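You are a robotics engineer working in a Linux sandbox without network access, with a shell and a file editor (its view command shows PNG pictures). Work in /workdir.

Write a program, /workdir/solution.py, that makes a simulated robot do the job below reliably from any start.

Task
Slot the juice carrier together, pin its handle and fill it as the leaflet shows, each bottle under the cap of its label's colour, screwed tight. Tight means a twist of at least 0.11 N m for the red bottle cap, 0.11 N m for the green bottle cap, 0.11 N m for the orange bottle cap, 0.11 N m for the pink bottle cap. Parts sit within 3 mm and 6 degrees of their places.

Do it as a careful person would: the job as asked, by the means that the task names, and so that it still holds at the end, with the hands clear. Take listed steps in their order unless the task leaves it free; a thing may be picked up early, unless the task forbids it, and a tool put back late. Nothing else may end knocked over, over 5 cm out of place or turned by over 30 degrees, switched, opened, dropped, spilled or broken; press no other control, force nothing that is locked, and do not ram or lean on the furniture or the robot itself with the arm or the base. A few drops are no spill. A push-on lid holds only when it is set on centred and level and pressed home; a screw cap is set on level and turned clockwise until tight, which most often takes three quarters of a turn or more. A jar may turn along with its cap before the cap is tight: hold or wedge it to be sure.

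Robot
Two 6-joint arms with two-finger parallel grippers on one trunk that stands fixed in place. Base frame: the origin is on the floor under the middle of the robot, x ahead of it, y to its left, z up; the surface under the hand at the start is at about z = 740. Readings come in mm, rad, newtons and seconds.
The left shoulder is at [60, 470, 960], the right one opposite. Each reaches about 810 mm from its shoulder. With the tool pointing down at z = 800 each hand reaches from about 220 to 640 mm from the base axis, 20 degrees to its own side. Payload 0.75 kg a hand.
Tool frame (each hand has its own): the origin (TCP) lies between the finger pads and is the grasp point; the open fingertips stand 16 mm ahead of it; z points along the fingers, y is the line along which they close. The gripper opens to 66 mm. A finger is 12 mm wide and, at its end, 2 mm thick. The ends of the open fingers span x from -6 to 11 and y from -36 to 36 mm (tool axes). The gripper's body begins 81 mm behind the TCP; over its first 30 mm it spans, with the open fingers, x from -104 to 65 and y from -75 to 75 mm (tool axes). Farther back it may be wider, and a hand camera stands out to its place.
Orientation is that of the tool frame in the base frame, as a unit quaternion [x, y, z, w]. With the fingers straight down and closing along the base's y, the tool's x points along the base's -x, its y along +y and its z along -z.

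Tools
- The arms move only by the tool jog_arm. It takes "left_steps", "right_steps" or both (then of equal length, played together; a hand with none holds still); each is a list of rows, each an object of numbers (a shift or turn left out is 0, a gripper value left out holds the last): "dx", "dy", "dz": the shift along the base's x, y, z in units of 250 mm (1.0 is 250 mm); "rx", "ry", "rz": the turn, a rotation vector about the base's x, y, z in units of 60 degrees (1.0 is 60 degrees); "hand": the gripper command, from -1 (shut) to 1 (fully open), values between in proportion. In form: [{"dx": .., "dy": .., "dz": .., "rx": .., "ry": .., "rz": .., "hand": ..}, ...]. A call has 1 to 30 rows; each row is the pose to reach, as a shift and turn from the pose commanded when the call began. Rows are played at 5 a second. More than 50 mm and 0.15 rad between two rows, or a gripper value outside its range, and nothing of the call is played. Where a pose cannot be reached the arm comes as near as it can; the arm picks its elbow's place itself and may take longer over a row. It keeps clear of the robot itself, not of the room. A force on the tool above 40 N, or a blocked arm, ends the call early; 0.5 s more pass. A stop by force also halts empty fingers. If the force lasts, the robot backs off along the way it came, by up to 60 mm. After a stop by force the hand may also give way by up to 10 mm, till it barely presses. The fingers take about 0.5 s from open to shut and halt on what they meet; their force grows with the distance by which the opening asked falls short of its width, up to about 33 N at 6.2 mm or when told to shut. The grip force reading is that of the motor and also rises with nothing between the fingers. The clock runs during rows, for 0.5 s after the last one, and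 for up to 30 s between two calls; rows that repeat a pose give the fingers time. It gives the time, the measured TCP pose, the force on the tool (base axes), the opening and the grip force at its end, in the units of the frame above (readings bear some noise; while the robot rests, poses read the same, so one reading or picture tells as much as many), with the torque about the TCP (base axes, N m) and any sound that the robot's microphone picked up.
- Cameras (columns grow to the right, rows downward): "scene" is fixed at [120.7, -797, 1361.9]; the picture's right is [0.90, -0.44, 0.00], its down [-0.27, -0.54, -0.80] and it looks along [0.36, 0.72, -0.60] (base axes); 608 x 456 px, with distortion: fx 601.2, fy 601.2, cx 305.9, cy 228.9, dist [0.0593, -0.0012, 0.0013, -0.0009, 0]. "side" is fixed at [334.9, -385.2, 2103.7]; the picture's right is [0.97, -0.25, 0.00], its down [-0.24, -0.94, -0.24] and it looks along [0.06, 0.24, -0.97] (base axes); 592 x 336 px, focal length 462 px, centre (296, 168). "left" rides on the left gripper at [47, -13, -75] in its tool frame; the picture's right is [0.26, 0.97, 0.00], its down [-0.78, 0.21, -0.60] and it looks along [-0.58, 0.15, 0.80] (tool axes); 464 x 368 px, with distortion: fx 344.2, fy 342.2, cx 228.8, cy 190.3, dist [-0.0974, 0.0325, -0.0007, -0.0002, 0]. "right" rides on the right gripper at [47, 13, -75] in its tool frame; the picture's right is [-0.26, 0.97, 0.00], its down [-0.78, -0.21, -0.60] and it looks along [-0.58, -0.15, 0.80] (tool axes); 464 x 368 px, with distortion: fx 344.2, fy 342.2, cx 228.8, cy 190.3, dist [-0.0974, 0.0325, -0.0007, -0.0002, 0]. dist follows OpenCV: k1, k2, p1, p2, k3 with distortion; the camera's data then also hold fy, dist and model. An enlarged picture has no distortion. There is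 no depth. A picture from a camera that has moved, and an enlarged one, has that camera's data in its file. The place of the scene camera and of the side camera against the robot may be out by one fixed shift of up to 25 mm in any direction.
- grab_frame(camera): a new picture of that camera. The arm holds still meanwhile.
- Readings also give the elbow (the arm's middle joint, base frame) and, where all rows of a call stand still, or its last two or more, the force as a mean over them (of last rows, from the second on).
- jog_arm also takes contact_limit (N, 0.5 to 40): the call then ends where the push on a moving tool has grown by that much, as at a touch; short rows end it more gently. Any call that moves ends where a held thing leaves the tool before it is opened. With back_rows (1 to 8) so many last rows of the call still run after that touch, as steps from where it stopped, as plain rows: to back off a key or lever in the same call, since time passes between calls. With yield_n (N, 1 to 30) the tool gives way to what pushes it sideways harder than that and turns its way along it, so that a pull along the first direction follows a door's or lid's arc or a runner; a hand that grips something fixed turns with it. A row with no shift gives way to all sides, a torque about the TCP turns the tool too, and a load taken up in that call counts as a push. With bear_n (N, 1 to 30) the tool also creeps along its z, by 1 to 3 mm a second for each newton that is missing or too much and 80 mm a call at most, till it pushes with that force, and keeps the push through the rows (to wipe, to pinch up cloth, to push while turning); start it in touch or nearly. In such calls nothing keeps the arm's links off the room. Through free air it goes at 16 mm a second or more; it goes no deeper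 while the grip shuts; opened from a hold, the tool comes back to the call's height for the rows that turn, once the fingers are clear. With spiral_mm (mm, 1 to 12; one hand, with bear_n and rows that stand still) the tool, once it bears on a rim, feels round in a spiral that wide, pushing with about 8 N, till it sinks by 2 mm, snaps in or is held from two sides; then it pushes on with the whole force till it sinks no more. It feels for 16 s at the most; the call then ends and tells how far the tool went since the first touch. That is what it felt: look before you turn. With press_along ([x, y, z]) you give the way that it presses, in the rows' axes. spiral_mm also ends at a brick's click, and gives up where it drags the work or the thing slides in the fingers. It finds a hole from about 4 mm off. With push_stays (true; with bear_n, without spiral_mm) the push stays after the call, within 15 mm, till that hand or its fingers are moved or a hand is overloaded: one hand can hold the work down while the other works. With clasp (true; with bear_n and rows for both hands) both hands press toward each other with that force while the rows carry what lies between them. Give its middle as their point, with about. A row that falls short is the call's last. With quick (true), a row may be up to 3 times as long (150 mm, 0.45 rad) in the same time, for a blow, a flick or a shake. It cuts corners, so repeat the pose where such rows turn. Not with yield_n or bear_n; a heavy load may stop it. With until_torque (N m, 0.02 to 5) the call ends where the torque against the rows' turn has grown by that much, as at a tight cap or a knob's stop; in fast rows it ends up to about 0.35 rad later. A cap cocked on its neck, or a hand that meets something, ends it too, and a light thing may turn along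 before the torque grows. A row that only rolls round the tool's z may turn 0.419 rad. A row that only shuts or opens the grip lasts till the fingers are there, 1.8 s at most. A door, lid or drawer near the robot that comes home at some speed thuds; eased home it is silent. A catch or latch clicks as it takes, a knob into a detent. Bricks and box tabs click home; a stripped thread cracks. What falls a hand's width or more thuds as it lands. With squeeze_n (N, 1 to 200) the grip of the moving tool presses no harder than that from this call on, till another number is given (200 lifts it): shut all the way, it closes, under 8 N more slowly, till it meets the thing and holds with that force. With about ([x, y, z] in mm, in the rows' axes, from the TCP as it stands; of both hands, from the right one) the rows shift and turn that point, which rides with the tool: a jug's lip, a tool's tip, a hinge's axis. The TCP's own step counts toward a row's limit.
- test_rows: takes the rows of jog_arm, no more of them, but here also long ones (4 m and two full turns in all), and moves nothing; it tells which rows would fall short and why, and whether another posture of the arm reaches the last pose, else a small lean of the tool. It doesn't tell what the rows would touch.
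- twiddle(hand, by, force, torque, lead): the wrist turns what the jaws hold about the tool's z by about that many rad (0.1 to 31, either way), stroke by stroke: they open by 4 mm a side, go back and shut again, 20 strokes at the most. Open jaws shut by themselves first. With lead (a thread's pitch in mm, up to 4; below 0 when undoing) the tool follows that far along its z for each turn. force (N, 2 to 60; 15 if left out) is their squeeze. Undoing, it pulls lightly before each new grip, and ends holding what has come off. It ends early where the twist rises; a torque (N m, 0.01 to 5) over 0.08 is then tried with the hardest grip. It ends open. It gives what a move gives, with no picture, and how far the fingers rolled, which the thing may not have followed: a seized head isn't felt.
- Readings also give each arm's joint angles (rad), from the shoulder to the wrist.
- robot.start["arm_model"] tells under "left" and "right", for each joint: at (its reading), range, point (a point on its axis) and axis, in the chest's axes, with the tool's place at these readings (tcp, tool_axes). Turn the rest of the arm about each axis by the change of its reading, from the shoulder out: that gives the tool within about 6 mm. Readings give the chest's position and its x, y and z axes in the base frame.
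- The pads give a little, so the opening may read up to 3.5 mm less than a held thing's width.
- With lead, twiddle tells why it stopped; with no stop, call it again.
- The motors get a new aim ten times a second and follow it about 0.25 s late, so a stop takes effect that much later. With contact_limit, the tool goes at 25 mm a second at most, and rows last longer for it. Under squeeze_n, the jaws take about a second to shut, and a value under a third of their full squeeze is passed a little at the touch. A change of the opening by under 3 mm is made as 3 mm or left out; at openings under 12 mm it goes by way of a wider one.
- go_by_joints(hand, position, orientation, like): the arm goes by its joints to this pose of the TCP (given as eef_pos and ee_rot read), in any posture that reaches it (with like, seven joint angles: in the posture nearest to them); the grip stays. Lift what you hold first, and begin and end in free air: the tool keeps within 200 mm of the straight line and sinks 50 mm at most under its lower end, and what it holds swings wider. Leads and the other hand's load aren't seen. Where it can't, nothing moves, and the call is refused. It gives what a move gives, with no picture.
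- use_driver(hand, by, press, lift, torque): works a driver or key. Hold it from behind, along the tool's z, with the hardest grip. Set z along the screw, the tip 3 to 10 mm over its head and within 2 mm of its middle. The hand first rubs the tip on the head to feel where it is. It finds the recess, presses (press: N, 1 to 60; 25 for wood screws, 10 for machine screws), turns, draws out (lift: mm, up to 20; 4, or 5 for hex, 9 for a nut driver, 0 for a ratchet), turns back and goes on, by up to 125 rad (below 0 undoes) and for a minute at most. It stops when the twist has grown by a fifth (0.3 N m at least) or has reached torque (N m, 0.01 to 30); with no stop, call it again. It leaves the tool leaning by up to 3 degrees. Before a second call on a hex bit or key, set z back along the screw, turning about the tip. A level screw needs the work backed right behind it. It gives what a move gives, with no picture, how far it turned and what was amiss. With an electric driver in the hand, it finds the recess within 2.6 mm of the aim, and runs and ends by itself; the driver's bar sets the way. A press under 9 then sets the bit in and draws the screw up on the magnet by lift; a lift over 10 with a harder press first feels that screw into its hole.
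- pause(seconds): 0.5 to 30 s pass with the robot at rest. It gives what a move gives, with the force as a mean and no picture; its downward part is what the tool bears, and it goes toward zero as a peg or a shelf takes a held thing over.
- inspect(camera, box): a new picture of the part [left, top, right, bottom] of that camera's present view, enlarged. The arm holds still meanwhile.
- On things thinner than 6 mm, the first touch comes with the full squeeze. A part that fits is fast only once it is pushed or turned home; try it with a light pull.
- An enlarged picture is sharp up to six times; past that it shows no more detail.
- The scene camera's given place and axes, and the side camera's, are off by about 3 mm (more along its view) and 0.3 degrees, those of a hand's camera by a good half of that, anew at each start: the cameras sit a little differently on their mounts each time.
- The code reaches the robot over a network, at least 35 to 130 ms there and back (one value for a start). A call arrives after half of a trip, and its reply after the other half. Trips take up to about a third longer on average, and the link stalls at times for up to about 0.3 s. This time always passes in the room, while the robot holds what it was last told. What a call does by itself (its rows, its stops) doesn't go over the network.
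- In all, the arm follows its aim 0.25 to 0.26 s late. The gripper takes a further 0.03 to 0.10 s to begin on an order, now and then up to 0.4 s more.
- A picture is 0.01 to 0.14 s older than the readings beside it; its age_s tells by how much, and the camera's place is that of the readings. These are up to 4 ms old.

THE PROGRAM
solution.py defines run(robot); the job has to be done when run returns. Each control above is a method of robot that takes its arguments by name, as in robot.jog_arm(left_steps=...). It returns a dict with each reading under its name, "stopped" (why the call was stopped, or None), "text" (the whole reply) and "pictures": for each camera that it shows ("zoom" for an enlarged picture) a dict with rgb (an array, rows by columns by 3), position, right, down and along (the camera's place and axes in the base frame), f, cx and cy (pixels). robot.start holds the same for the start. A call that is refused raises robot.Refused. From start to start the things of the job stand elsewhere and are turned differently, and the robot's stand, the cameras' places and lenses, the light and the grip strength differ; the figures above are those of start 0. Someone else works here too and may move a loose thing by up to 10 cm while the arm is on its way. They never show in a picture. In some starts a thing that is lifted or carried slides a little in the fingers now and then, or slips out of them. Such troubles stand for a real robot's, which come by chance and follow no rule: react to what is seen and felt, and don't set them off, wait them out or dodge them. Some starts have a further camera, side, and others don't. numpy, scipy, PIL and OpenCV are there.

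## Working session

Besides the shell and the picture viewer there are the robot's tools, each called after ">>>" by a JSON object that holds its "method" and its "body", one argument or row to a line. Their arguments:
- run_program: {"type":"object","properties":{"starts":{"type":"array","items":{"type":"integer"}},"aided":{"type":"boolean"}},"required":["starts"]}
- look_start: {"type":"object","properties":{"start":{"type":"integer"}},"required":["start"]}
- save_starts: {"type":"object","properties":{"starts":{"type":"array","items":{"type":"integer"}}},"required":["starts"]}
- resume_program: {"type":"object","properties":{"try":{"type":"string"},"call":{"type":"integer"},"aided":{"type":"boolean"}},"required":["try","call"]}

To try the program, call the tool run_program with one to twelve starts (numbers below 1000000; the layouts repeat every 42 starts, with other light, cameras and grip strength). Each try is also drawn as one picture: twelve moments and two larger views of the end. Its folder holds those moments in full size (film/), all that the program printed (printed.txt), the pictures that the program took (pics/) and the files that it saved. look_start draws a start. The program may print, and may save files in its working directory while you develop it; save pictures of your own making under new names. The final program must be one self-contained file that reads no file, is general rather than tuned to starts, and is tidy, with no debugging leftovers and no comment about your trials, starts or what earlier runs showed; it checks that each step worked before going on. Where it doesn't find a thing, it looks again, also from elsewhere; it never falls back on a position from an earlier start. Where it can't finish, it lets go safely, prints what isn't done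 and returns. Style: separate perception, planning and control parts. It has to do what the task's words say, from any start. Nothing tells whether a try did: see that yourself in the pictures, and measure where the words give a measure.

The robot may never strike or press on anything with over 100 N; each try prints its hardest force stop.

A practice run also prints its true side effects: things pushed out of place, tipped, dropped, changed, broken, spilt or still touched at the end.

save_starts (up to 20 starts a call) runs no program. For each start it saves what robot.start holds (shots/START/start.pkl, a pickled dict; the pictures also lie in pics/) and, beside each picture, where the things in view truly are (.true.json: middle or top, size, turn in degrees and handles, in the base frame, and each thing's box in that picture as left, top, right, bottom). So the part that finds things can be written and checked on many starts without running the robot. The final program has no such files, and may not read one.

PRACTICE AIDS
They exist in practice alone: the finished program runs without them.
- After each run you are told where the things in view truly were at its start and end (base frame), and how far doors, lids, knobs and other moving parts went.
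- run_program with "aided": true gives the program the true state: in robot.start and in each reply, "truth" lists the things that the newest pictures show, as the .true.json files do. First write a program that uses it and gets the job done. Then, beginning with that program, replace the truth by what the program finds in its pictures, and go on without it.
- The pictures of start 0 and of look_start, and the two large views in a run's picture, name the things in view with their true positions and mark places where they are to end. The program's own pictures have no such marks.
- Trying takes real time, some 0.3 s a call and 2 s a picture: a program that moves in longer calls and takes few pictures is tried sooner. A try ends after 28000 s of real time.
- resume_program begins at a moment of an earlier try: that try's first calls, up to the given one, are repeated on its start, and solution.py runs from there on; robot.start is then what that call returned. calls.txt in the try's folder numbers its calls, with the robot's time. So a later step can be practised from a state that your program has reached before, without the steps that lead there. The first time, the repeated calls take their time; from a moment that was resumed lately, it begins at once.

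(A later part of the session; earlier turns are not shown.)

>>> {"method": "run_program", "body": {
  "starts": [0,11,21,4]
}}

```text
start 0: the program ran to its end; ended at 1148 s after 864 calls; force stops 0; side effects: none; picture: runs/017_start0/film.png
truly, at the start (base frame, mm): carrier floor middle [427.0, -112.0, 762.0], turned -86.0 degrees; cross board middle [348.0, 137.0, 775.0], turned -93.0 degrees; cross board middle [382.0, 135.0, 775.0], turned -93.0 degrees; cross board middle [416.0, 134.0, 775.0], turned -93.0 degrees; side board middle [450.0, 132.0, 770.0], turned -93.0 degrees; side board middle [484.0, 130.0, 770.0], turned -93.0 degrees; handle board middle [518.0, 129.0, 814.0], turned -93.0 degrees; locking pin middle [284.0, 150.0, 748.0], turned 75.0 degrees; locking pin middle [274.0, 37.0, 748.0], turned 81.0 degrees; pomegranate juice bottle middle [376.0, -278.0, 788.0], turned -139.0 degrees; apple juice bottle middle [569.0, -172.0, 788.0], turned -121.0 degrees; orange juice bottle middle [645.0, -298.0, 788.0], turned 25.0 degrees; raspberry juice bottle middle [543.0, -253.0, 788.0], turned -7.0 degrees; red bottle cap middle [309.0, -254.0, 747.0], turned 153.0 degrees; green bottle cap middle [612.0, -416.0, 747.0], turned 26.0 degrees; orange bottle cap middle [253.0, -120.0, 747.0], turned 63.0 degrees
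truly, at the end (base frame, mm): carrier floor middle [360.0, -131.0, 762.0], turned -114.0 degrees; cross board middle [381.0, -84.0, 778.0], turned 156.0 degrees; cross board middle [360.0, -131.0, 778.0], turned 156.0 degrees; cross board middle [339.0, -179.0, 778.0], turned 156.0 degrees; side board middle [312.0, -110.0, 782.0], turned -114.0 degrees; side board middle [408.0, -152.0, 782.0], turned -114.0 degrees; handle board middle [360.0, -131.0, 826.0], turned -114.0 degrees; locking pin middle [385.0, -51.0, 771.0], turned -111.0 degrees; locking pin middle [318.0, -205.0, 771.0], turned -115.0 degrees; pomegranate juice bottle middle [347.0, -97.0, 805.0], turned -96.0 degrees; apple juice bottle middle [326.0, -141.0, 805.0], turned -166.0 degrees; orange juice bottle middle [395.0, -119.0, 805.0], turned 156.0 degrees; raspberry juice bottle middle [376.0, -165.0, 805.0], turned 106.0 degrees; red bottle cap middle [309.0, -254.0, 747.0], turned 153.0 degrees; green bottle cap middle [612.0, -416.0, 747.0], turned 26.0 degrees; orange bottle cap middle [253.0, -120.0, 747.0], turned 63.0 degrees
e 0.38
#79 c790 relocate orange cap left m0.00/0 [-0.1 0.2 -0.2 | 0.0 0.0 0.0] sd [0. 0. 0.] sure 0.43
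plan green bottle (right 0.70 20.00 42 0.00 [])
#80 c795 sight green bottle right+scene m0.75/225 [1.1 0.4 -0.7 | -0.0 0.2 0.0] sd [0.5 0.2 0.6] colour 0.92
close_in miss [-0.6  0.  -2.8]
width 23.20
again 0.80 0.93 0.79 0.93 [-1.7 -0.2 2.2 | -0.6 -0.2 0.0]
#81 c811 load green bottle right+scene+side m0.80/214 [-1.5 -0.2 1.9 | -0.6 -0.2 0.0] sd [0.2 0.2 0.2] m0.93/1824 [-0.7 -0.1 0.1 | 0.1 0.1 -0.0] sd [0.1 0.2 0.2]
again 0.79 0.94 0.77 0.94 [0.2 -0.4 -0.4 | -0.0 0.1 -0.0]
#82 c815 load green bottle right+scene+side m0.79/199 [0.2 -0.3 -0.4 | -0.1 0.0 0.0] sd [0.2 0.2 0.2] m0.94/1829 [0.3 0.1 -0.1 | 0.1 0.1 0.0] sd [0.1 0.2 0.2]
   adv 48.02 48.12 [-0.3  2.7 -0. ]
   adv 45.02 46.83 [0.2 3.1 0. ]
   adv 37.02 39.07 [-0.1  2.8 -0. ]
   adv 32.02 34.56 [0.9 2.7 0. ]
   adv 27.02 29.53 [0.5 2.2 0. ]
   adv 22.02 24.02 [-0.2  1.8 -0. ]
   adv 0.00 2.28 [0.1 2.6 0. ]
#83 c840 seat green bottle right+scene+side m0.84/223 [-1.6 2.4 1.5 | -0.5 0.7 0.0] sd [0.2 0.2 0.2] m0.92/1735 [-0.0 0.3 -0.1 | 0.1 0.2 -0.0] sd [0.1 0.2 0.1]
MISFIT green bottle [-1.9 2.4 1.5 | -0.6 0.6 0.0]
== step 17 screwing the orange cap tight call 840 t 1109.0 real 991
moved? orange cap ['scene']
#84 c847 relocate orange cap scene+side+scene sure 0.41
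#85 c849 relocate orange cap right sure 0.38
#86 c852 relocate orange cap left m0.00/0 [0.1 0.2 0.1 | 0.0 0.0 0.0] sd [0. 0. 0.] sure 0.43
plan orange cap (right 1.60 12.00 46 0.00 [])
#87 c857 sight orange cap right+scene m0.97/124 [-0.5 -0.8 0.7 | -0.1 0.0 0.0] sd [0.1 0.2 0.7] colour 0.52
   !c863 jog_arm None ["right hand out of reach, approached as far as the arm can: row 2 (row 2: the arm would meet the robot's body; short by 5.0 mm and 0.0 rad)"]
Traceback (most recent call last):
  File "solution.py", line 2604, in run
    try: step(*arguments)
         ~~~~^^^^^^^^^^^^
  File "solution.py", line 2534, in fit_cap
    arm = self.transfer(cap, lambda: berth_for('cap', bottle.T, shift(0, 0, CAP_SET)), bottle)
  File "solution.py", line 2392, in transfer
    elif self.take(thing, plan):
         ~~~~~~~~~^^^^^^^^^^^^^
  File "solution.py", line 2032, in take
    self.close_in(arm, tool(plan.lean))
    ~~~~~~~~~~~~~^^^^^^^^^^^^^^^^^^^^^^
  File "solution.py", line 2016, in close_in
    raise Trouble('the fingers met something on their way in')
<run_path>.Trouble: the fingers met something on their way in
== end call 864 t 1148.1 real 1010

start 11: the program ran to its end; ended at 453 s after 323 calls; force stops 0; side effects: none; picture: runs/017_start11/film.png
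truly, at the start (base frame, mm): carrier floor middle [370.0, 49.0, 762.0], turned -92.0 degrees; cross board middle [328.0, 294.0, 775.0], turned -87.0 degrees; cross board middle [362.0, 296.0, 775.0], turned -87.0 degrees; cross board middle [396.0, 297.0, 775.0], turned -87.0 degrees; side board middle [430.0, 299.0, 770.0], turned -87.0 degrees; side board middle [464.0, 300.0, 770.0], turned -87.0 degrees; handle board middle [498.0, 302.0, 814.0], turned -87.0 degrees; locking pin middle [262.0, -114.0, 748.0], turned -131.0 degrees; locking pin middle [232.0, 134.0, 748.0], turned -92.0 degrees; pomegranate juice bottle middle [301.0, -178.0, 788.0], turned 109.0 degrees; apple juice bottle middle [512.0, 98.0, 788.0], turned -169.0 degrees; orange juice bottle middle [489.0, -219.0, 788.0], turned -115.0 degrees; raspberry juice bottle middle [396.0, -177.0, 788.0], turned -52.0 degrees; red bottle cap middle [447.0, -115.0, 747.0], turned -19.0 degrees; green bottle cap middle [520.0, -148.0, 747.0], turned -144.0 degrees; orange bottle cap middle [580.0, -142.0, 747.0], turned 58.0 degrees
truly, at the end (base frame, mm): carrier floor middle [370.0, 49.0, 762.0], turned -92.0 degrees; cross board middle [371.0, 100.0, 778.0], turned 178.0 degrees; cross board middle [370.0, 49.0, 778.0], turned 178.0 degrees; cross board middle [369.0, -3.0, 778.0], turned 178.0 degrees; side board middle [318.0, 50.0, 782.0], turned -91.0 degrees; side board middle [422.0, 47.0, 782.0], turned -91.0 degrees; handle board middle [370.0, 49.0, 826.0], turned -91.0 degrees; locking pin middle [262.0, -114.0, 748.0], turned -131.0 degrees; locking pin middle [232.0, 134.0, 748.0], turned -92.0 degrees; pomegranate juice bottle middle [301.0, -178.0, 788.0], turned 109.0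 degrees; apple juice bottle middle [512.0, 98.0, 788.0], turned -169.0 degrees; orange juice bottle middle [489.0, -219.0, 788.0], turned -115.0 degrees; raspberry juice bottle middle [396.0, -177.0, 788.0], turned -52.0 degrees; red bottle cap middle [447.0, -115.0, 747.0], turned -19.0 degrees; green bottle cap middle [520.0, -148.0, 747.0], turned -144.0 degrees; orange bottle cap middle [580.0, -142.0, 747.0], turned 58.0 degrees
left+side m0.99/189 [0.8 -0.4 -0.5 | 0.2 0.2 0.3] sd [0.3 0.2 0.8] m0.94/686 [0.2 -0.3 0.5 | 0.1 0.0 -0.1] sd [0.2 0.1 0.2]
MISFIT side [0.4 0.0 -0.4 | -0.0 0.0 0.4]
== step 7 slotting in board 6 (handle) call 262 t 377.7 real 368
plan handle (left 0.45 15.00 22 0.00 [])
#23 c269 sight handle left+scene+side m0.97/592 [0.7 -0.6 0.9 | -0.1 -0.1 -0.3] sd [0.5 0.2 0.5] colour 1
close_in miss [-0.5 -0.   1.8]
width 5.10
#24 c283 load handle left+scene+side m0.94/475 [1.1 0.8 -0.3 | 0.3 -0.5 -0.0] sd [0.2 0.1 0.4] m0.96/1698 [0.2 0.1 0.5 | 0.2 0.1 0.1] sd [0.2 0.1 0.3]
#25 c287 load handle left+scene+side m0.94/474 [0.1 0.1 -0.2 | 0.0 0.0 -0.1] sd [0.2 0.1 0.3] m0.96/1707 [-0.1 0.2 0.5 | 0.3 0.1 0.0] sd [0.2 0.1 0.3]
   adv 48.92 50.80 [ 0.4 -2.6 -0. ]
   adv 45.92 47.58 [ 0.1 -1.9 -0. ]
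   adv 7.92 9.96 [ 0.3 -0.7  0. ]
   adv 0.00 0.47 [ 0.5 -0.8  0. ]
#26 c312 seat handle left+scene+side m0.98/495 [0.9 -0.3 -0.0 | -0.3 -0.2 0.1] sd [0.2 0.1 0.3] m0.94/1816 [0.3 -0.0 0.7 | 0.2 1.1 0.1] sd [0.2 0.1 0.2]
MISFIT handle [0.3 -0.3 -0.2 | -0.3 -1.1 0.0]
== step 8 bringing the hole for pin 1 within reach call 312 t 435.4 real 425
site [369.8  48.5] -91.60 4.04 from [369.8  48.5] -91.60
== step 9 pushing pin 1 home call 312 t 435.4 real 426
plan pin (left 1.84 10.00 32 0 [])
#27 c318 sight pin left+scene m0.69/188 [0.2 0.5 0.3 | -0.0 0.0 -0.6] sd [0.5 0.2 0.8] colour 0.50
   !c321 jog_arm None ["left hand out of reach, approached as far as the arm can: row 3 (row 3: the arm would meet the robot's body; short by 5.0 mm and 0.0 rad)"]
   !c322 jog_arm None ["left hand out of reach, approached as far as the arm can: row 2 (row 2: the arm would meet the robot's body; short by 3.0 mm and 0.0 rad)"]
Traceback (most recent call last):
  File "solution.py", line 2604, in run
    try: step(*arguments)
         ~~~~^^^^^^^^^^^^
  File "solution.py", line 2507, in fit_pin
    self.bring(pin, place)
    ~~~~~~~~~~^^^^^^^^^^^^
  File "solution.py", line 2464, in bring
    arm = self.transfer(part, lambda: berth_for(part.kind, carrier.T, place), carrier)
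  File "solution.py", line 2392, in transfer
    elif self.take(thing, plan):
         ~~~~~~~~~^^^^^^^^^^^^^
  File "solution.py", line 2032, in take
    self.close_in(arm, tool(plan.lean))
    ~~~~~~~~~~~~~^^^^^^^^^^^^^^^^^^^^^^
  File "solution.py", line 2016, in close_in
    raise Trouble('the fingers met something on their way in')
<run_path>.Trouble: the fingers met something on their way in
== end call 323 t 452.5 real 438

start 21: the program ran to its end; ended at 1166 s after 852 calls; force stops 0; side effects: none; picture: runs/017_start21/film.png
truly, at the start (base frame, mm): carrier floor middle [393.0, -103.0, 762.0], turned -93.0 degrees; cross board middle [295.0, 147.0, 775.0], turned -93.0 degrees; cross board middle [329.0, 145.0, 775.0], turned -93.0 degrees; cross board middle [363.0, 144.0, 775.0], turned -93.0 degrees; side board middle [397.0, 142.0, 770.0], turned -93.0 degrees; side board middle [431.0, 141.0, 770.0], turned -93.0 degrees; handle board middle [465.0, 139.0, 814.0], turned -93.0 degrees; locking pin middle [381.0, -278.0, 748.0], turned 166.0 degrees; locking pin middle [488.0, -267.0, 748.0], turned 117.0 degrees; pomegranate juice bottle middle [322.0, -299.0, 788.0], turned 113.0 degrees; apple juice bottle middle [510.0, -127.0, 788.0], turned 99.0 degrees; orange juice bottle middle [593.0, -74.0, 788.0], turned -58.0 degrees; raspberry juice bottle middle [594.0, -157.0, 788.0], turned -146.0 degrees; red bottle cap middle [262.0, -3.0, 747.0], turned -23.0 degrees; green bottle cap middle [251.0, -221.0, 747.0], turned 54.0 degrees; orange bottle cap middle [487.0, -406.0, 747.0], turned -176.0 degrees
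truly, at the end (base frame, mm): carrier floor middle [362.0, -132.0, 762.0], turned -124.0 degrees; cross board middle [391.0, -88.0, 778.0], turned 147.0 degrees; cross board middle [362.0, -132.0, 778.0], turned 147.0 degrees; cross board middle [333.0, -175.0, 778.0], turned 147.0 degrees; side board middle [319.0, -103.0, 782.0], turned -123.0 degrees; side board middle [406.0, -160.0, 782.0], turned -124.0 degrees; handle board middle [362.0, -132.0, 826.0], turned -124.0 degrees; locking pin middle [309.0, -197.0, 771.0], turned -123.0 degrees; locking pin middle [401.0, -57.0, 771.0], turned -121.0 degrees; pomegranate juice bottle middle [356.0, -96.0, 805.0], turned 170.0 degrees; apple juice bottle middle [326.0, -139.0, 805.0], turned 21.0 degrees; orange juice bottle middle [397.0, -123.0, 805.0], turned 17.0 degrees; raspberry juice bottle middle [369.0, -166.0, 805.0], turned -22.0 degrees; red bottle cap middle [262.0, -3.0, 747.0], turned -23.0 degrees; green bottle cap middle [251.0, -221.0, 747.0], turned 54.0 degrees; orange bottle cap middle [397.0, -123.0, 853.0], turned 61.0 degrees
.2 0.0 | 0.1 0.5 -0.0] sd [0.4 0.2 0.2] m0.88/779 [0.0 -0.1 0.7 | -0.0 0.1 -0.0] sd [0.1 0.1 0.1]
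   adv 50.22 50.63 [0.4 0.9 0. ]
   adv 47.22 46.89 [ 0.  -0.1 -0. ]
   adv 44.22 43.77 [-0.7 -0.4 -0. ]
   adv 0.00 2.38 [-0.6  0.9  0. ]
#69 c768 seat red bottle right m0.95/96 [-1.0 0.7 1.2 | 0.2 1.6 0.0] sd [0.7 0.3 0.5] m0.89/449 [-0.2 -1.1 0.7 | -0.8 0.1 0.0] sd [0.1 0.1 0.2]
MISFIT red bottle [-0.1 0.5 0.8 | 0.2 0.8 -0.0]
== step 16 standing the green bottle in its cell call 768 t 1055.5 real 936
plan green bottle (right 0.59 12.00 42 0.00 [])
#70 c775 sight green bottle right+scene+side m0.78/312 [0.2 0.1 0.2 | -0.0 -0.2 0.0] sd [0.3 0.2 0.7] colour 0.90
close_in miss [-0.4 -0.  -0.2]
width 23.10
again 0.72 0.92 0.72 0.91 [-1.0 0.9 0.9 | 0.4 0.5 -0.0]
#71 c789 load green bottle right+scene+side m0.72/155 [-1.0 0.9 1.0 | 0.4 0.5 -0.0] sd [0.3 0.2 0.3] m0.92/1240 [0.0 1.1 0.1 | -0.1 0.0 -0.0] sd [0.1 0.1 0.1]
again 0.79 0.84 0.78 0.83 [-1.4 0.5 -0.2 | 0.4 1.0 -0.0]
#72 c792 load green bottle right+scene m0.79/137 [-1.4 0.5 -0.2 | 0.4 1.0 0.0] sd [0.4 0.2 0.2] m0.84/734 [0.4 0.2 0.2 | -0.0 -0.1 0.1] sd [0.1 0.2 0.1]
   adv 51.15 50.27 [-1.1  0.3  0. ]
   adv 48.15 48.30 [-1.7  1.   0. ]
   adv 45.15 45.83 [-1.3  1.5  0. ]
   adv 0.00 2.22 [-1.3  2.3 -0. ]
#73 c815 seat green bottle right m0.84/92 [-3.4 1.0 1.5 | 0.4 1.8 -0.5] sd [0.7 0.3 0.6] m0.81/308 [-0.6 -0.6 1.1 | -0.3 0.3 -0.5] sd [0.1 0.2 0.2]
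MISFIT green bottle [-2.7 0.3 0.7 | 0.0 1.6 -0.0]
== step 17 screwing the orange cap tight call 815 t 1116.0 real 976
plan orange cap (right 1.38 12.00 46 0.00 [])
#74 c821 sight orange cap right+scene m0.90/100 [-0.4 -0.1 0.4 | 0.0 -0.1 0.0] sd [0.2 0.4 0.6] colour 0.99
close_in miss [-0.6 -0.1  0.5]
width 29.40
#75 c835 load orange cap right+scene m0.97/66 [-1.0 0.3 1.0 | -0.3 1.4 0.0] sd [0.4 0.2 0.5] m0.83/155 [-2.3 0.6 2.5 | 0.2 2.4 -0.0] sd [0.6 0.3 0.6]
again 0.76 0.80 0.90 0.89 [0.5 -0.1 -0.7 | 0.1 0.1 0.0]
#76 c838 load orange cap right+scene m0.90/68 [0.5 -0.1 -0.7 | 0.1 0.1 0.0] sd [0.4 0.2 0.5] m0.89/149 [-0.9 0.2 2.3 | 0.6 3.2 -0.0] sd [0.5 0.3 0.5]
   adv 8.22 8.33 [-0.1 -0.  -0. ]
   adv 5.22 7.33 [-0.3 -0.  -0. ]
   adv 2.22 4.40 [0.8 0.8 0. ]
   adv 0.00 1.66 [ 0.2  0.4 -0. ]
Traceback (most recent call last):
  File "solution.py", line 2604, in run
    try: step(*arguments)
         ~~~~^^^^^^^^^^^^
  File "solution.py", line 2537, in fit_cap
    raise Trouble('not written')
<run_path>.Trouble: not written
== end call 852 t 1165.7 real 1008

start 4: the program ran to its end; ended at 195 s after 127 calls; force stops 0; side effects: ca apple is still touched; picture: runs/017_start4/film.png
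truly, at the start (base frame, mm): carrier floor middle [536.0, 85.0, 762.0], turned -171.0 degrees; cross board middle [379.0, 295.0, 775.0], turned -88.0 degrees; cross board middle [413.0, 296.0, 775.0], turned -88.0 degrees; cross board middle [447.0, 297.0, 775.0], turned -88.0 degrees; side board middle [481.0, 298.0, 770.0], turned -88.0 degrees; side board middle [515.0, 300.0, 770.0], turned -88.0 degrees; handle board middle [549.0, 301.0, 814.0], turned -88.0 degrees; locking pin middle [376.0, -40.0, 748.0], turned -22.0 degrees; locking pin middle [612.0, 268.0, 748.0], turned -178.0 degrees; pomegranate juice bottle middle [492.0, -87.0, 788.0], turned 176.0 degrees; apple juice bottle middle [321.0, 51.0, 788.0], turned -52.0 degrees; orange juice bottle middle [419.0, -109.0, 788.0], turned 164.0 degrees; raspberry juice bottle middle [609.0, -51.0, 788.0], turned -172.0 degrees; red bottle cap middle [537.0, -212.0, 747.0], turned 109.0 degrees; green bottle cap middle [346.0, -184.0, 747.0], turned -64.0 degrees; orange bottle cap middle [550.0, -87.0, 747.0], turned 45.0 degrees
truly, at the end (base frame, mm): carrier floor middle [536.0, 85.0, 762.0], turned -171.0 degrees; cross board middle [379.0, 295.0, 775.0], turned -88.0 degrees; cross board middle [413.0, 296.0, 775.0], turned -88.0 degrees; cross board middle [447.0, 297.0, 775.0], turned -88.0 degrees; side board middle [481.0, 298.0, 770.0], turned -88.0 degrees; side board middle [515.0, 300.0, 770.0], turned -88.0 degrees; handle board middle [549.0, 301.0, 814.0], turned -88.0 degrees; locking pin middle [376.0, -40.0, 748.0], turned -22.0 degrees; locking pin middle [612.0, 268.0, 748.0], turned -178.0 degrees; pomegranate juice bottle middle [492.0, -87.0, 788.0], turned 176.0 degrees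; apple juice bottle middle [434.0, -509.0, 800.0], turned 128.0 degrees; orange juice bottle middle [419.0, -109.0, 788.0], turned 164.0 degrees; raspberry juice bottle middle [609.0, -51.0, 788.0], turned -172.0 degrees; red bottle cap middle [537.0, -212.0, 747.0], turned 109.0 degrees; green bottle cap middle [346.0, -184.0, 747.0], turned -64.0 degrees; orange bottle cap middle [550.0, -87.0, 747.0], turned 45.0 degrees
9]
found green bottle 0.70 [321.3  51.4]
found orange cap 0.71 [549.7 -87.4]
found pink cap 0.74 [298.6 -44.9]
found red cap 0.79 [ 535.6 -212.3]
found green cap 0.78 [ 344.3 -183.8]
found pin 0.89 [370.4 -52.8]
found pin 0.85 [611.8 280.7]
label -0.69
#1 c61 stock scene+side
== step 1 bringing the floor within reach call 61 t 96.6 real 112
site [394.6  76. ] -156.63 6.16 from [535.3  85.1] -171.63
drag plan (left 1.98 19 [green bottle])
plan green bottle (right 1.75 12.00 42 0 [])
#2 c66 sight green bottle right+scene+side m0.74/270 [-1.1 0.1 0.3 | -0.1 0.0 0.0] sd [0.2 0.3 0.7] colour 0.76
close_in miss [ 0.2 -0.   0.5]
width 23.00
#3 c80 load green bottle right+side m0.88/166 [0.6 0.1 -1.0 | 0.4 0.4 -0.0] sd [0.4 0.2 0.5]
   adv 6.72 9.82 [ 2.4 -1.4  0. ]
   adv 3.72 8.57 [ 3.8 -1.1  0. ]
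#4 c90 load green bottle right+side m0.91/162 [0.3 -0.2 0.9 | -0.1 0.0 0.0] sd [0.4 0.2 0.5]
   adv 6.21 9.30 [4.1 1.4 0. ]
   adv 3.21 9.21 [3.9 1.2 0. ]
again 0.88 0.87 [-1.1 -0.0 0.8 | -0.1 0.5 0.0]
#5 c100 load green bottle right+side m0.88/160 [-0.3 0.0 0.5 | -0.0 0.1 -0.0] sd [0.4 0.2 0.5]
   adv 6.46 9.89 [ 2.2 -1.1  0. ]
   adv 3.46 9.52 [ 2.9 -0.6  0. ]
#6 c110 load green bottle right+side m0.90/162 [0.5 -0.1 0.3 | -0.1 -0.4 -0.0] sd [0.4 0.2 0.5]
   adv 6.69 9.88 [3.8 0.6 0. ]
   adv 3.69 9.14 [ 3.4 -0.4  0. ]
#7 c120 load green bottle right+side m0.90/161 [-0.2 -0.0 -0.1 | 0.1 0.4 0.0] sd [0.4 0.2 0.5]
   adv 6.44 9.60 [ 2.4 -2.9  0. ]
   adv 3.44 9.41 [ 2.9 -2.8  0. ]
Traceback (most recent call last):
  File "solution.py", line 2604, in run
    try: step(*arguments)
         ~~~~^^^^^^^^^^^^
  File "solution.py", line 2450, in prepare_building
    self.move_carrier(jobs, [pin_options(place) for place in PIN_PLACES] + [self.cell_jobs()], False, must)
    ~~~~~~~~~~~~~~~~~^^^^^^^^^^^^^^^^^^^^^^^^^^^^^^^^^^^^^^^^^^^^^^^^^^^^^^^^^^^^^^^^^^^^^^^^^^^^^^^^^^^^^^
  File "solution.py", line 2432, in move_carrier
    self.park(plan.blockers[0], keep_out=swept)
    ~~~~~~~~~^^^^^^^^^^^^^^^^^^^^^^^^^^^^^^^^^^
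  File "solution.py", line 2376, in park
    self.let_go(self.transfer(thing, berth, None, keep_out, depth + 1))
                ~~~~~~~~~~~~~^^^^^^^^^^^^^^^^^^^^^^^^^^^^^^^^^^^^^^^^^
  File "solution.py", line 2393, in transfer
    self.put(plan, berth, host)
    ~~~~~~~~^^^^^^^^^^^^^^^^^^^
  File "solution.py", line 2114, in put
    raise Trouble(f'the {thing} does not go in')
<run_path>.Trouble: the green bottle does not go in
== end call 127 t 195.5 real 210
```

```bash
cd /workdir; grep -v '^   adv' runs/017_start0/printed.txt | sed -n '/step 8/,$p' | cut -c1-230 | head -150
```

```text
== step 8 bringing the hole for pin 1 within reach call 410 t 515.4 real 526
site [ 382.7 -102.1] -73.36 2.99 from [ 382.7 -102.1] -73.36
== step 9 pushing pin 1 home call 410 t 515.4 real 527
plan pin (left 1.33 10.00 32 0 [])
#40 c418 sight pin left+scene+side m0.97/201 [-0.2 -0.7 0.9 | 0.1 0.0 -1.2] sd [0.4 0.1 0.7] colour 1.00
close_in miss [-0.1  0.1 -0.2]
width 14.80
#41 c432 load pin left+scene+side m0.98/99 [-0.7 -0.3 1.3 | 0.2 0.4 -0.0] sd [0.2 0.2 0.3] m0.95/1519 [0.9 0.3 1.3 | 0.1 0.2 0.1] sd [0.1 0.1 0.2]
#42 c436 load pin left+scene+side m0.96/90 [0.0 -0.3 -0.1 | 0.2 -0.0 0.5] sd [0.2 0.2 0.3] m0.94/1510 [0.1 -0.1 1.3 | 0.1 0.2 -0.0] sd [0.1 0.1 0.2]
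#43 c448 load pin left+scene+side m0.95/58 [-0.4 -0.2 0.6 | -0.2 0.7 0.5] sd [0.3 0.2 0.4] m0.95/1515 [-0.4 -0.0 1.8 | -0.0 0.1 -0.3] sd [0.1 0.1 0.2]
pin off [-2.4  0.9 -0.5]
#44 c453 seat pin left+side m0.70/138 [-3.8 0.1 2.2 | 8.8 -0.1 -0.2] sd [0.2 0.1 0.3] m0.98/1175 [-0.4 -0.3 1.9 | -0.0 0.3 0.0] sd [0.1 0.2 0.2]
MISFIT pin [-16.4 0.5 1.5 | -10.4 -0.2 -0.2]
reach (1.07 left 0 [])
#45 c457 seat pin left+side m0.71/117 [1.0 1.5 2.0 | -9.6 0.6 0.7] sd [0.1 0.1 0.2] m0.98/1548 [-1.6 0.2 1.6 | -0.0 0.3 0.1] sd [0.1 0.1 0.1]
span 58.35
close_in miss [-0.5 -0.4  0.5]
squeezed 46.00
squeezed 36.10 4.50 [ 1.9 -0.5  0.6]
squeezed 36.10 3.00 [-0.8  0.2  0.2]
squeezed 36.50 1.50 [-0.6 -2.1  1.3]
squeezed 37.60 0.00 [-3.5 -2.3  2.3]
#46 c489 seat pin left+side m0.98/124 [-7.9 -5.6 -0.1 | -1.4 -3.2 2.9] sd [0.1 0.1 0.2] m0.97/1369 [3.6 -3.4 1.8 | 0.2 0.3 3.0] sd [0.2 0.1 0.1]
MISFIT pin [-0.1 -0.4 -0.3 | -20.7 -2.0 0.5]
reach (2.08 right 0 [])
#47 c494 seat pin right+side m0.93/141 [-0.3 -0.6 -0.3 | 0.8 -0.6 0.1] sd [0.1 0.1 0.2] m0.97/1253 [0.7 -0.1 0.1 | 0.2 0.2 -0.0] sd [0.1 0.1 0.1]
roll 20.05
close_in miss [ 1.  -0.   0.7]
width 14.80
#48 c507 seat pin right m0.91/69 [0.6 0.5 -0.3 | 0.8 -0.8 -0.1] sd [0.2 0.1 0.3] m0.93/298 [-0.2 0.7 -0.9 | -0.0 0.5 -0.2] sd [0.1 0.2 0.2]
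MISFIT pin [-0.5 0.5 -0.1 | 0.4 -0.8 0.2]
== step 10 bringing the hole for pin 2 within reach call 507 t 648.4 real 648
site [ 381.  -105.3] -70.74 2.30 from [ 381.  -105.3] -70.74
== step 11 pushing pin 2 home call 507 t 648.4 real 649
plan pin (right 5.86 10.00 32 0 [red bottle])
plan red bottle (right 0.72 0.00 42 0 [])
#49 c513 sight red bottle right+scene m0.91/238 [0.3 0.1 0.3 | -0.1 0.1 0.0] sd [0.2 0.2 0.7] colour 0.78
close_in miss [-0.  -0.7 -1.5]
width 23.20
again 0.76 0.77 [0.5 -0.1 -3.4 | -0.0 0.3 0.0]
#50 c527 load red bottle right+scene m0.76/207 [0.4 -0.0 -2.6 | -0.1 0.1 -0.0] sd [0.2 0.2 0.7]
plan pin (right 1.97 10.00 32 0 [])
#51 c541 sight pin right+scene m0.93/188 [0.2 0.8 0.1 | 0.0 0.1 -0.4] sd [0.4 0.1 0.7] colour 1.00
close_in miss [-0.2  0.3  1.6]
width 14.80
#52 c554 load pin right m0.94/50 [-0.2 0.3 -0.1 | 0.1 -0.2 0.2] sd [0.5 0.2 0.7] m0.93/198 [0.0 0.1 0.3 | -0.0 -0.0 -0.1] sd [0.1 0.2 0.3]
#53 c556 load pin right m0.98/50 [-0.2 0.1 0.2 | 0.0 -0.1 -0.1] sd [0.5 0.2 0.7] m0.94/190 [-0.2 0.1 0.4 | 0.0 0.1 -0.1] sd [0.1 0.2 0.3]
#54 c563 load pin right m1.00/37 [-0.0 0.0 0.1 | -0.1 -0.9 0.2] sd [0.5 0.2 0.7] m0.92/187 [0.1 -0.6 0.5 | 0.1 -0.1 0.5] sd [0.2 0.4 0.3]
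pin off [-1.2  0.5 -0.8]
#55 c568 seat pin right+scene m0.89/123 [-2.7 0.5 -0.2 | -1.6 -1.2 -0.2] sd [0.2 0.1 0.3] m0.94/393 [-0.0 1.1 0.2 | 0.3 0.2 -0.6] sd [0.1 0.3 0.2]
MISFIT pin [-15.9 0.3 0.8 | 17.1 -0.9 0.1]
reach (0.88 right 0 [])
#56 c572 seat pin right+scene m0.83/147 [0.3 -0.8 -0.3 | 7.7 0.1 -0.7] sd [0.1 0.1 0.2] m0.97/1094 [0.2 -1.2 0.2 | 0.2 -0.0 0.1] sd [0.1 0.1 0.1]
span 57.21
close_in miss [-0.8 -1.   0.9]
squeezed 46.00
squeezed 42.20 4.50 [0.4 0.3 1.3]
#57 c591 seat pin right+scene m0.94/124 [-1.3 0.2 -0.6 | -4.0 -0.9 -0.1] sd [0.1 0.1 0.2] m0.96/996 [-0.8 0.2 -0.1 | 0.0 0.1 -0.2] sd [0.2 0.1 0.1]
MISFIT pin [-1.2 -0.5 -0.4 | 14.9 -0.9 -0.0]
reach (2.13 right 0 [])
#58 c595 seat pin right+scene m0.96/99 [1.0 -0.8 -0.1 | 1.1 -1.1 -0.2] sd [0.2 0.1 0.3] m0.95/407 [0.9 0.7 -0.2 | -0.1 -0.2 0.2] sd [0.1 0.2 0.2]
roll 16.25
close_in miss [-0.5 -0.1 -0.5]
width 14.80
#59 c607 seat pin right+scene m0.93/138 [-1.5 0.6 0.9 | 1.4 0.1 -0.5] sd [0.2 0.1 0.2] m0.91/498 [-0.2 -0.3 0.2 | -0.2 -0.9 -0.6] sd [0.1 0.2 0.2]
MISFIT pin [-0.5 -0.3 -0.7 | 2.3 -0.1 0.1]
== step 12 bringing the cells within reach call 607 t 796.1 real 784
site [ 361.5 -132. ] -116.44 2.84 from [ 381.1 -105.1] -71.44
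drag plan (right 0.54 9 [])
#60 c612 sight floor right+scene+side m0.93/2309 [0.2 -0.6 0.6 | -0.0 -0.6 0.3] sd [0.1 0.1 0.2] colour 1
close_in miss [ 0.7 -0.1 -0.3]
width 4.90
drag None [-0.7 2.7 -0.3 | 0.0 0.1 -1.3]
#61 c625 sight floor right+scene+side m0.96/2336 [-1.7 0.6 0.5 | 0.1 -0.1 1.4] sd [0.1 0.1 0.2] colour 1
== step 13 standing the orange bottle in its cell call 625 t 820.3 real 807
moved? orange cap ['scene']
#62 c632 relocate orange cap scene+side+scene sure 0.41
#63 c634 relocate orange cap right sure 0.39
#64 c637 relocate orange cap left m0.00/0 [-0.0 -0.1 0.2 | 0.0 0.0 0.0] sd [0. 0. 0.] sure 0.45
plan orange bottle (right 0.90 20.00 42 0.00 [])
#65 c642 sight orange bottle right+scene m0.79/223 [1.4 0.1 -1.5 | -0.2 0.2 0.0] sd [0.5 0.2 0.6] colour 0.88
close_in miss [-0.5  0.2  0.3]
width 22.80
again 0.84 0.92 0.83 0.93 [1.5 0.6 1.2 | 0.1 -1.0 0.0]
#66 c655 load orange bottle right+scene m0.84/189 [1.5 0.4 1.5 | -0.2 -0.9 -0.0] sd [0.2 0.2 0.3] m0.92/930 [1.5 -0.8 -0.9 | 0.1 -0.0 -0.1] sd [0.1 0.2 0.2]
again 0.85 0.93 0.84 0.94 [0.0 0.4 0.5 | 0.8 0.4 0.0]
#67 c658 load orange bottle right+scene m0.85/185 [-0.0 0.5 0.6 | 0.8 0.4 -0.0] sd [0.2 0.2 0.3] m0.93/950 [-0.3 0.0 -0.6 | 0.1 -0.1 0.0] sd [0.1 0.2 0.2]
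#68 c683 seat orange bottle right+scene m0.73/171 [-3.2 -0.7 1.5 | -0.5 1.2 0.1] sd [0.3 0.4 0.2] m0.91/874 [-0.3 0.6 -0.1 | 0.2 -0.1 0.1] sd [0.1 0.2 0.1]
MISFIT orange bottle [-2.7 -0.4 1.0 | -0.6 1.1 0.0]
== step 14 standing the pink bottle in its cell call 683 t 898.9 real 854
plan pink bottle (right 0.54 12.00 42 0.00 [])
#69 c689 sight pink bottle right+scene m0.81/232 [0.6 0.1 -0.3 | -0.3 -0.2 0.0] sd [0.3 0.2 0.7] colour 0.92
close_in miss [2.1 1.1 0.3]
width 23.20
again 0.73 0.96 0.73 0.95 [-0.4 0.0 1.4 | 0.0 -0.5 -0.0]
#70 c703 load pink bottle right+scene m0.73/186 [-0.4 -0.1 1.1 | 0.1 -0.6 0.0] sd [0.2 0.2 0.3] m0.96/1207 [0.1 0.4 -0.3 | 0.2 -0.1 0.1] sd [0.1 0.1 0.2]
again 0.82 0.95 0.84 0.95 [0.0 0.2 1.2 | -0.5 0.3 -0.0]
#71 c706 load pink bottle right+scene m0.82/185 [0.0 0.2 1.1 | -0.4 0.3 0.0] sd [0.2 0.2 0.3] m0.95/1223 [0.0 -0.2 -0.2 | 0.2 -0.1 0.0] sd [0.1 0.1 0.2]
#72 c730 seat pink bottle right+scene m0.82/195 [-3.6 -1.1 1.7 | 0.5 1.2 0.0] sd [0.3 0.2 0.2] m0.92/1111 [-0.1 0.3 0.3 | 0.3 0.0 0.0] sd [0.1 0.1 0.1]
MISFIT pink bottle [-3.4 -1.0 1.2 | 0.6 1.2 0.0]
== step 15 standing the red bottle in its cell call 730 t 958.8 real 893
plan red bottle (right 0.48 12.00 42 0.00 [])
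#73 c737 sight red bottle right+scene m0.81/228 [-0.9 0.1 -0.5 | 0.0 0.1 -0.0] sd [0.2 0.4 0.6] colour 0.85
close_in miss [-0.3  0.3  0.4]
width 23.20
#74 c750 load red bottle right+scene+side m0.88/200 [0.2 0.2 -0.4 | -0.3 -0.2 -0.0] sd [0.2 0.2 0.3] m0.96/1568 [-0.5 1.0 -0.3 | 0.1 0.1 -0.0] sd [0.1 0.1 0.1]
again 0.87 0.95 0.87 0.95 [-0.3 -0.0 -0.1 | 0.0 0.0 0.0]
#75 c754 load red bottle right+scene+side m0.87/175 [-0.2 0.0 -0.2 | 0.1 -0.1 -0.0] sd [0.2 0.2 0.2] m0.95/1538 [-0.0 -0.0 -0.5 | 0.1 0.1 -0.0] sd [0.1 0.1 0.1]
#76 c778 seat red bottle right+scene+side m0.83/185 [-1.8 0.7 0.2 | 0.2 1.8 -0.0] sd [0.3 0.2 0.2] m0.96/1568 [0.2 -0.2 -0.4 | 0.1 0.1 -0.0] sd [0.1 0.1 0.1]
MISFIT red bottle [-1.6 0.9 0.1 | 0.3 1.8 0.0]
== step 16 standing the green bottle in its cell call 778 t 1023.8 real 935
moved? orange cap ['scene']
#77 c785 relocate orange cap scene+side+scene sure 0.41
#78 c787 relocate orange cap right sure 0.38
#79 c790 relocate orange cap left m0.00/0 [-0.1 0.2 -0.2 | 0.0 0.0 0.0] sd [0. 0. 0.] sure 0.43
plan green bottle (right 0.70 20.00 42 0.00 [])
#80 c795 sight green bottle right+scene m0.75/225 [1.1 0.4 -0.7 | -0.0 0.2 0.0] sd [0.5 0.2 0.6] colour 0.92
close_in miss [-0.6  0.  -2.8]
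width 23.20
again 0.80 0.93 0.79 0.93 [-1.7 -0.2 2.2 | -0.6 -0.2 0.0]
#81 c811 load green bottle right+scene+side m0.80/214 [-1.5 -0.2 1.9 | -0.6 -0.2 0.0] sd [0.2 0.2 0.2] m0.93/1824 [-0.7 -0.1 0.1 | 0.1 0.1 -0.0] sd [0.1 0.2 0.2]
again 0.79 0.94 0.77 0.94 [0.2 -0.4 -0.4 | -0.0 0.1 -0.0]
#82 c815 load green bottle right+scene+side m0.79/199 [0.2 -0.3 -0.4 | -0.1 0.0 0.0] sd [0.2 0.2 0.2] m0.94/1829 [0.3 0.1 -0.1 | 0.1 0.1 0.0] sd [0.1 0.2 0.2]
#83 c840 seat green bottle right+scene+side m0.84/223 [-1.6 2.4 1.5 | -0.5 0.7 0.0] sd [0.2 0.2 0.2] m0.92/1735 [-0.0 0.3 -0.1 | 0.1 0.2 -0.0] sd [0.1 0.2 0.1]
MISFIT green bottle [-1.9 2.4 1.5 | -0.6 0.6 0.0]
== step 17 screwing the orange cap tight call 840 t 1109.0 real 991
moved? orange cap ['scene']
#84 c847 relocate orange cap scene+side+scene sure 0.41
#85 c849 relocate orange cap right sure 0.38
#86 c852 relocate orange cap left m0.00/0 [0.1 0.2 0.1 | 0.0 0.0 0.0] sd [0. 0. 0.] sure 0.43
plan orange cap (right 1.60 12.00 46 0.00 [])
#87 c857 sight orange cap right+scene m0.97/124 [-0.5 -0.8 0.7 | -0.1 0.0 0.0] sd [0.1 0.2 0.7] colour 0.52
   !c863 jog_arm None ["right hand out of reach, approached as far as the arm can: row 2 (row 2: the arm would meet the robot's body; short by 5.0 mm and 0.0 rad)"]
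Traceback (most recent call last):
  File "solution.py", line 2604, in run
    try: step(*arguments)
         ~~~~^^^^^^^^^^^^
  File "solution.py", line 2534, in fit_cap
    arm = self.transfer(cap, lambda: berth_for('cap', bottle.T, shift(0, 0, CAP_SET)), bottle)
  File "solution.py", line 2392, in transfer
    elif self.take(thing, plan):
         ~~~~~~~~~^^^^^^^^^^^^^
  File "solution.py", line 2032, in take
    self.close_in(arm, tool(plan.lean))
    ~~~~~~~~~~~~~^^^^^^^^^^^^^^^^^^^^^^
  File "solution.py", line 2016, in close_in
    raise Trouble('the fingers met something on their way in')
<run_path>.Trouble: the fingers met something on their way in
== end call 864 t 1148.1 real 1010
```

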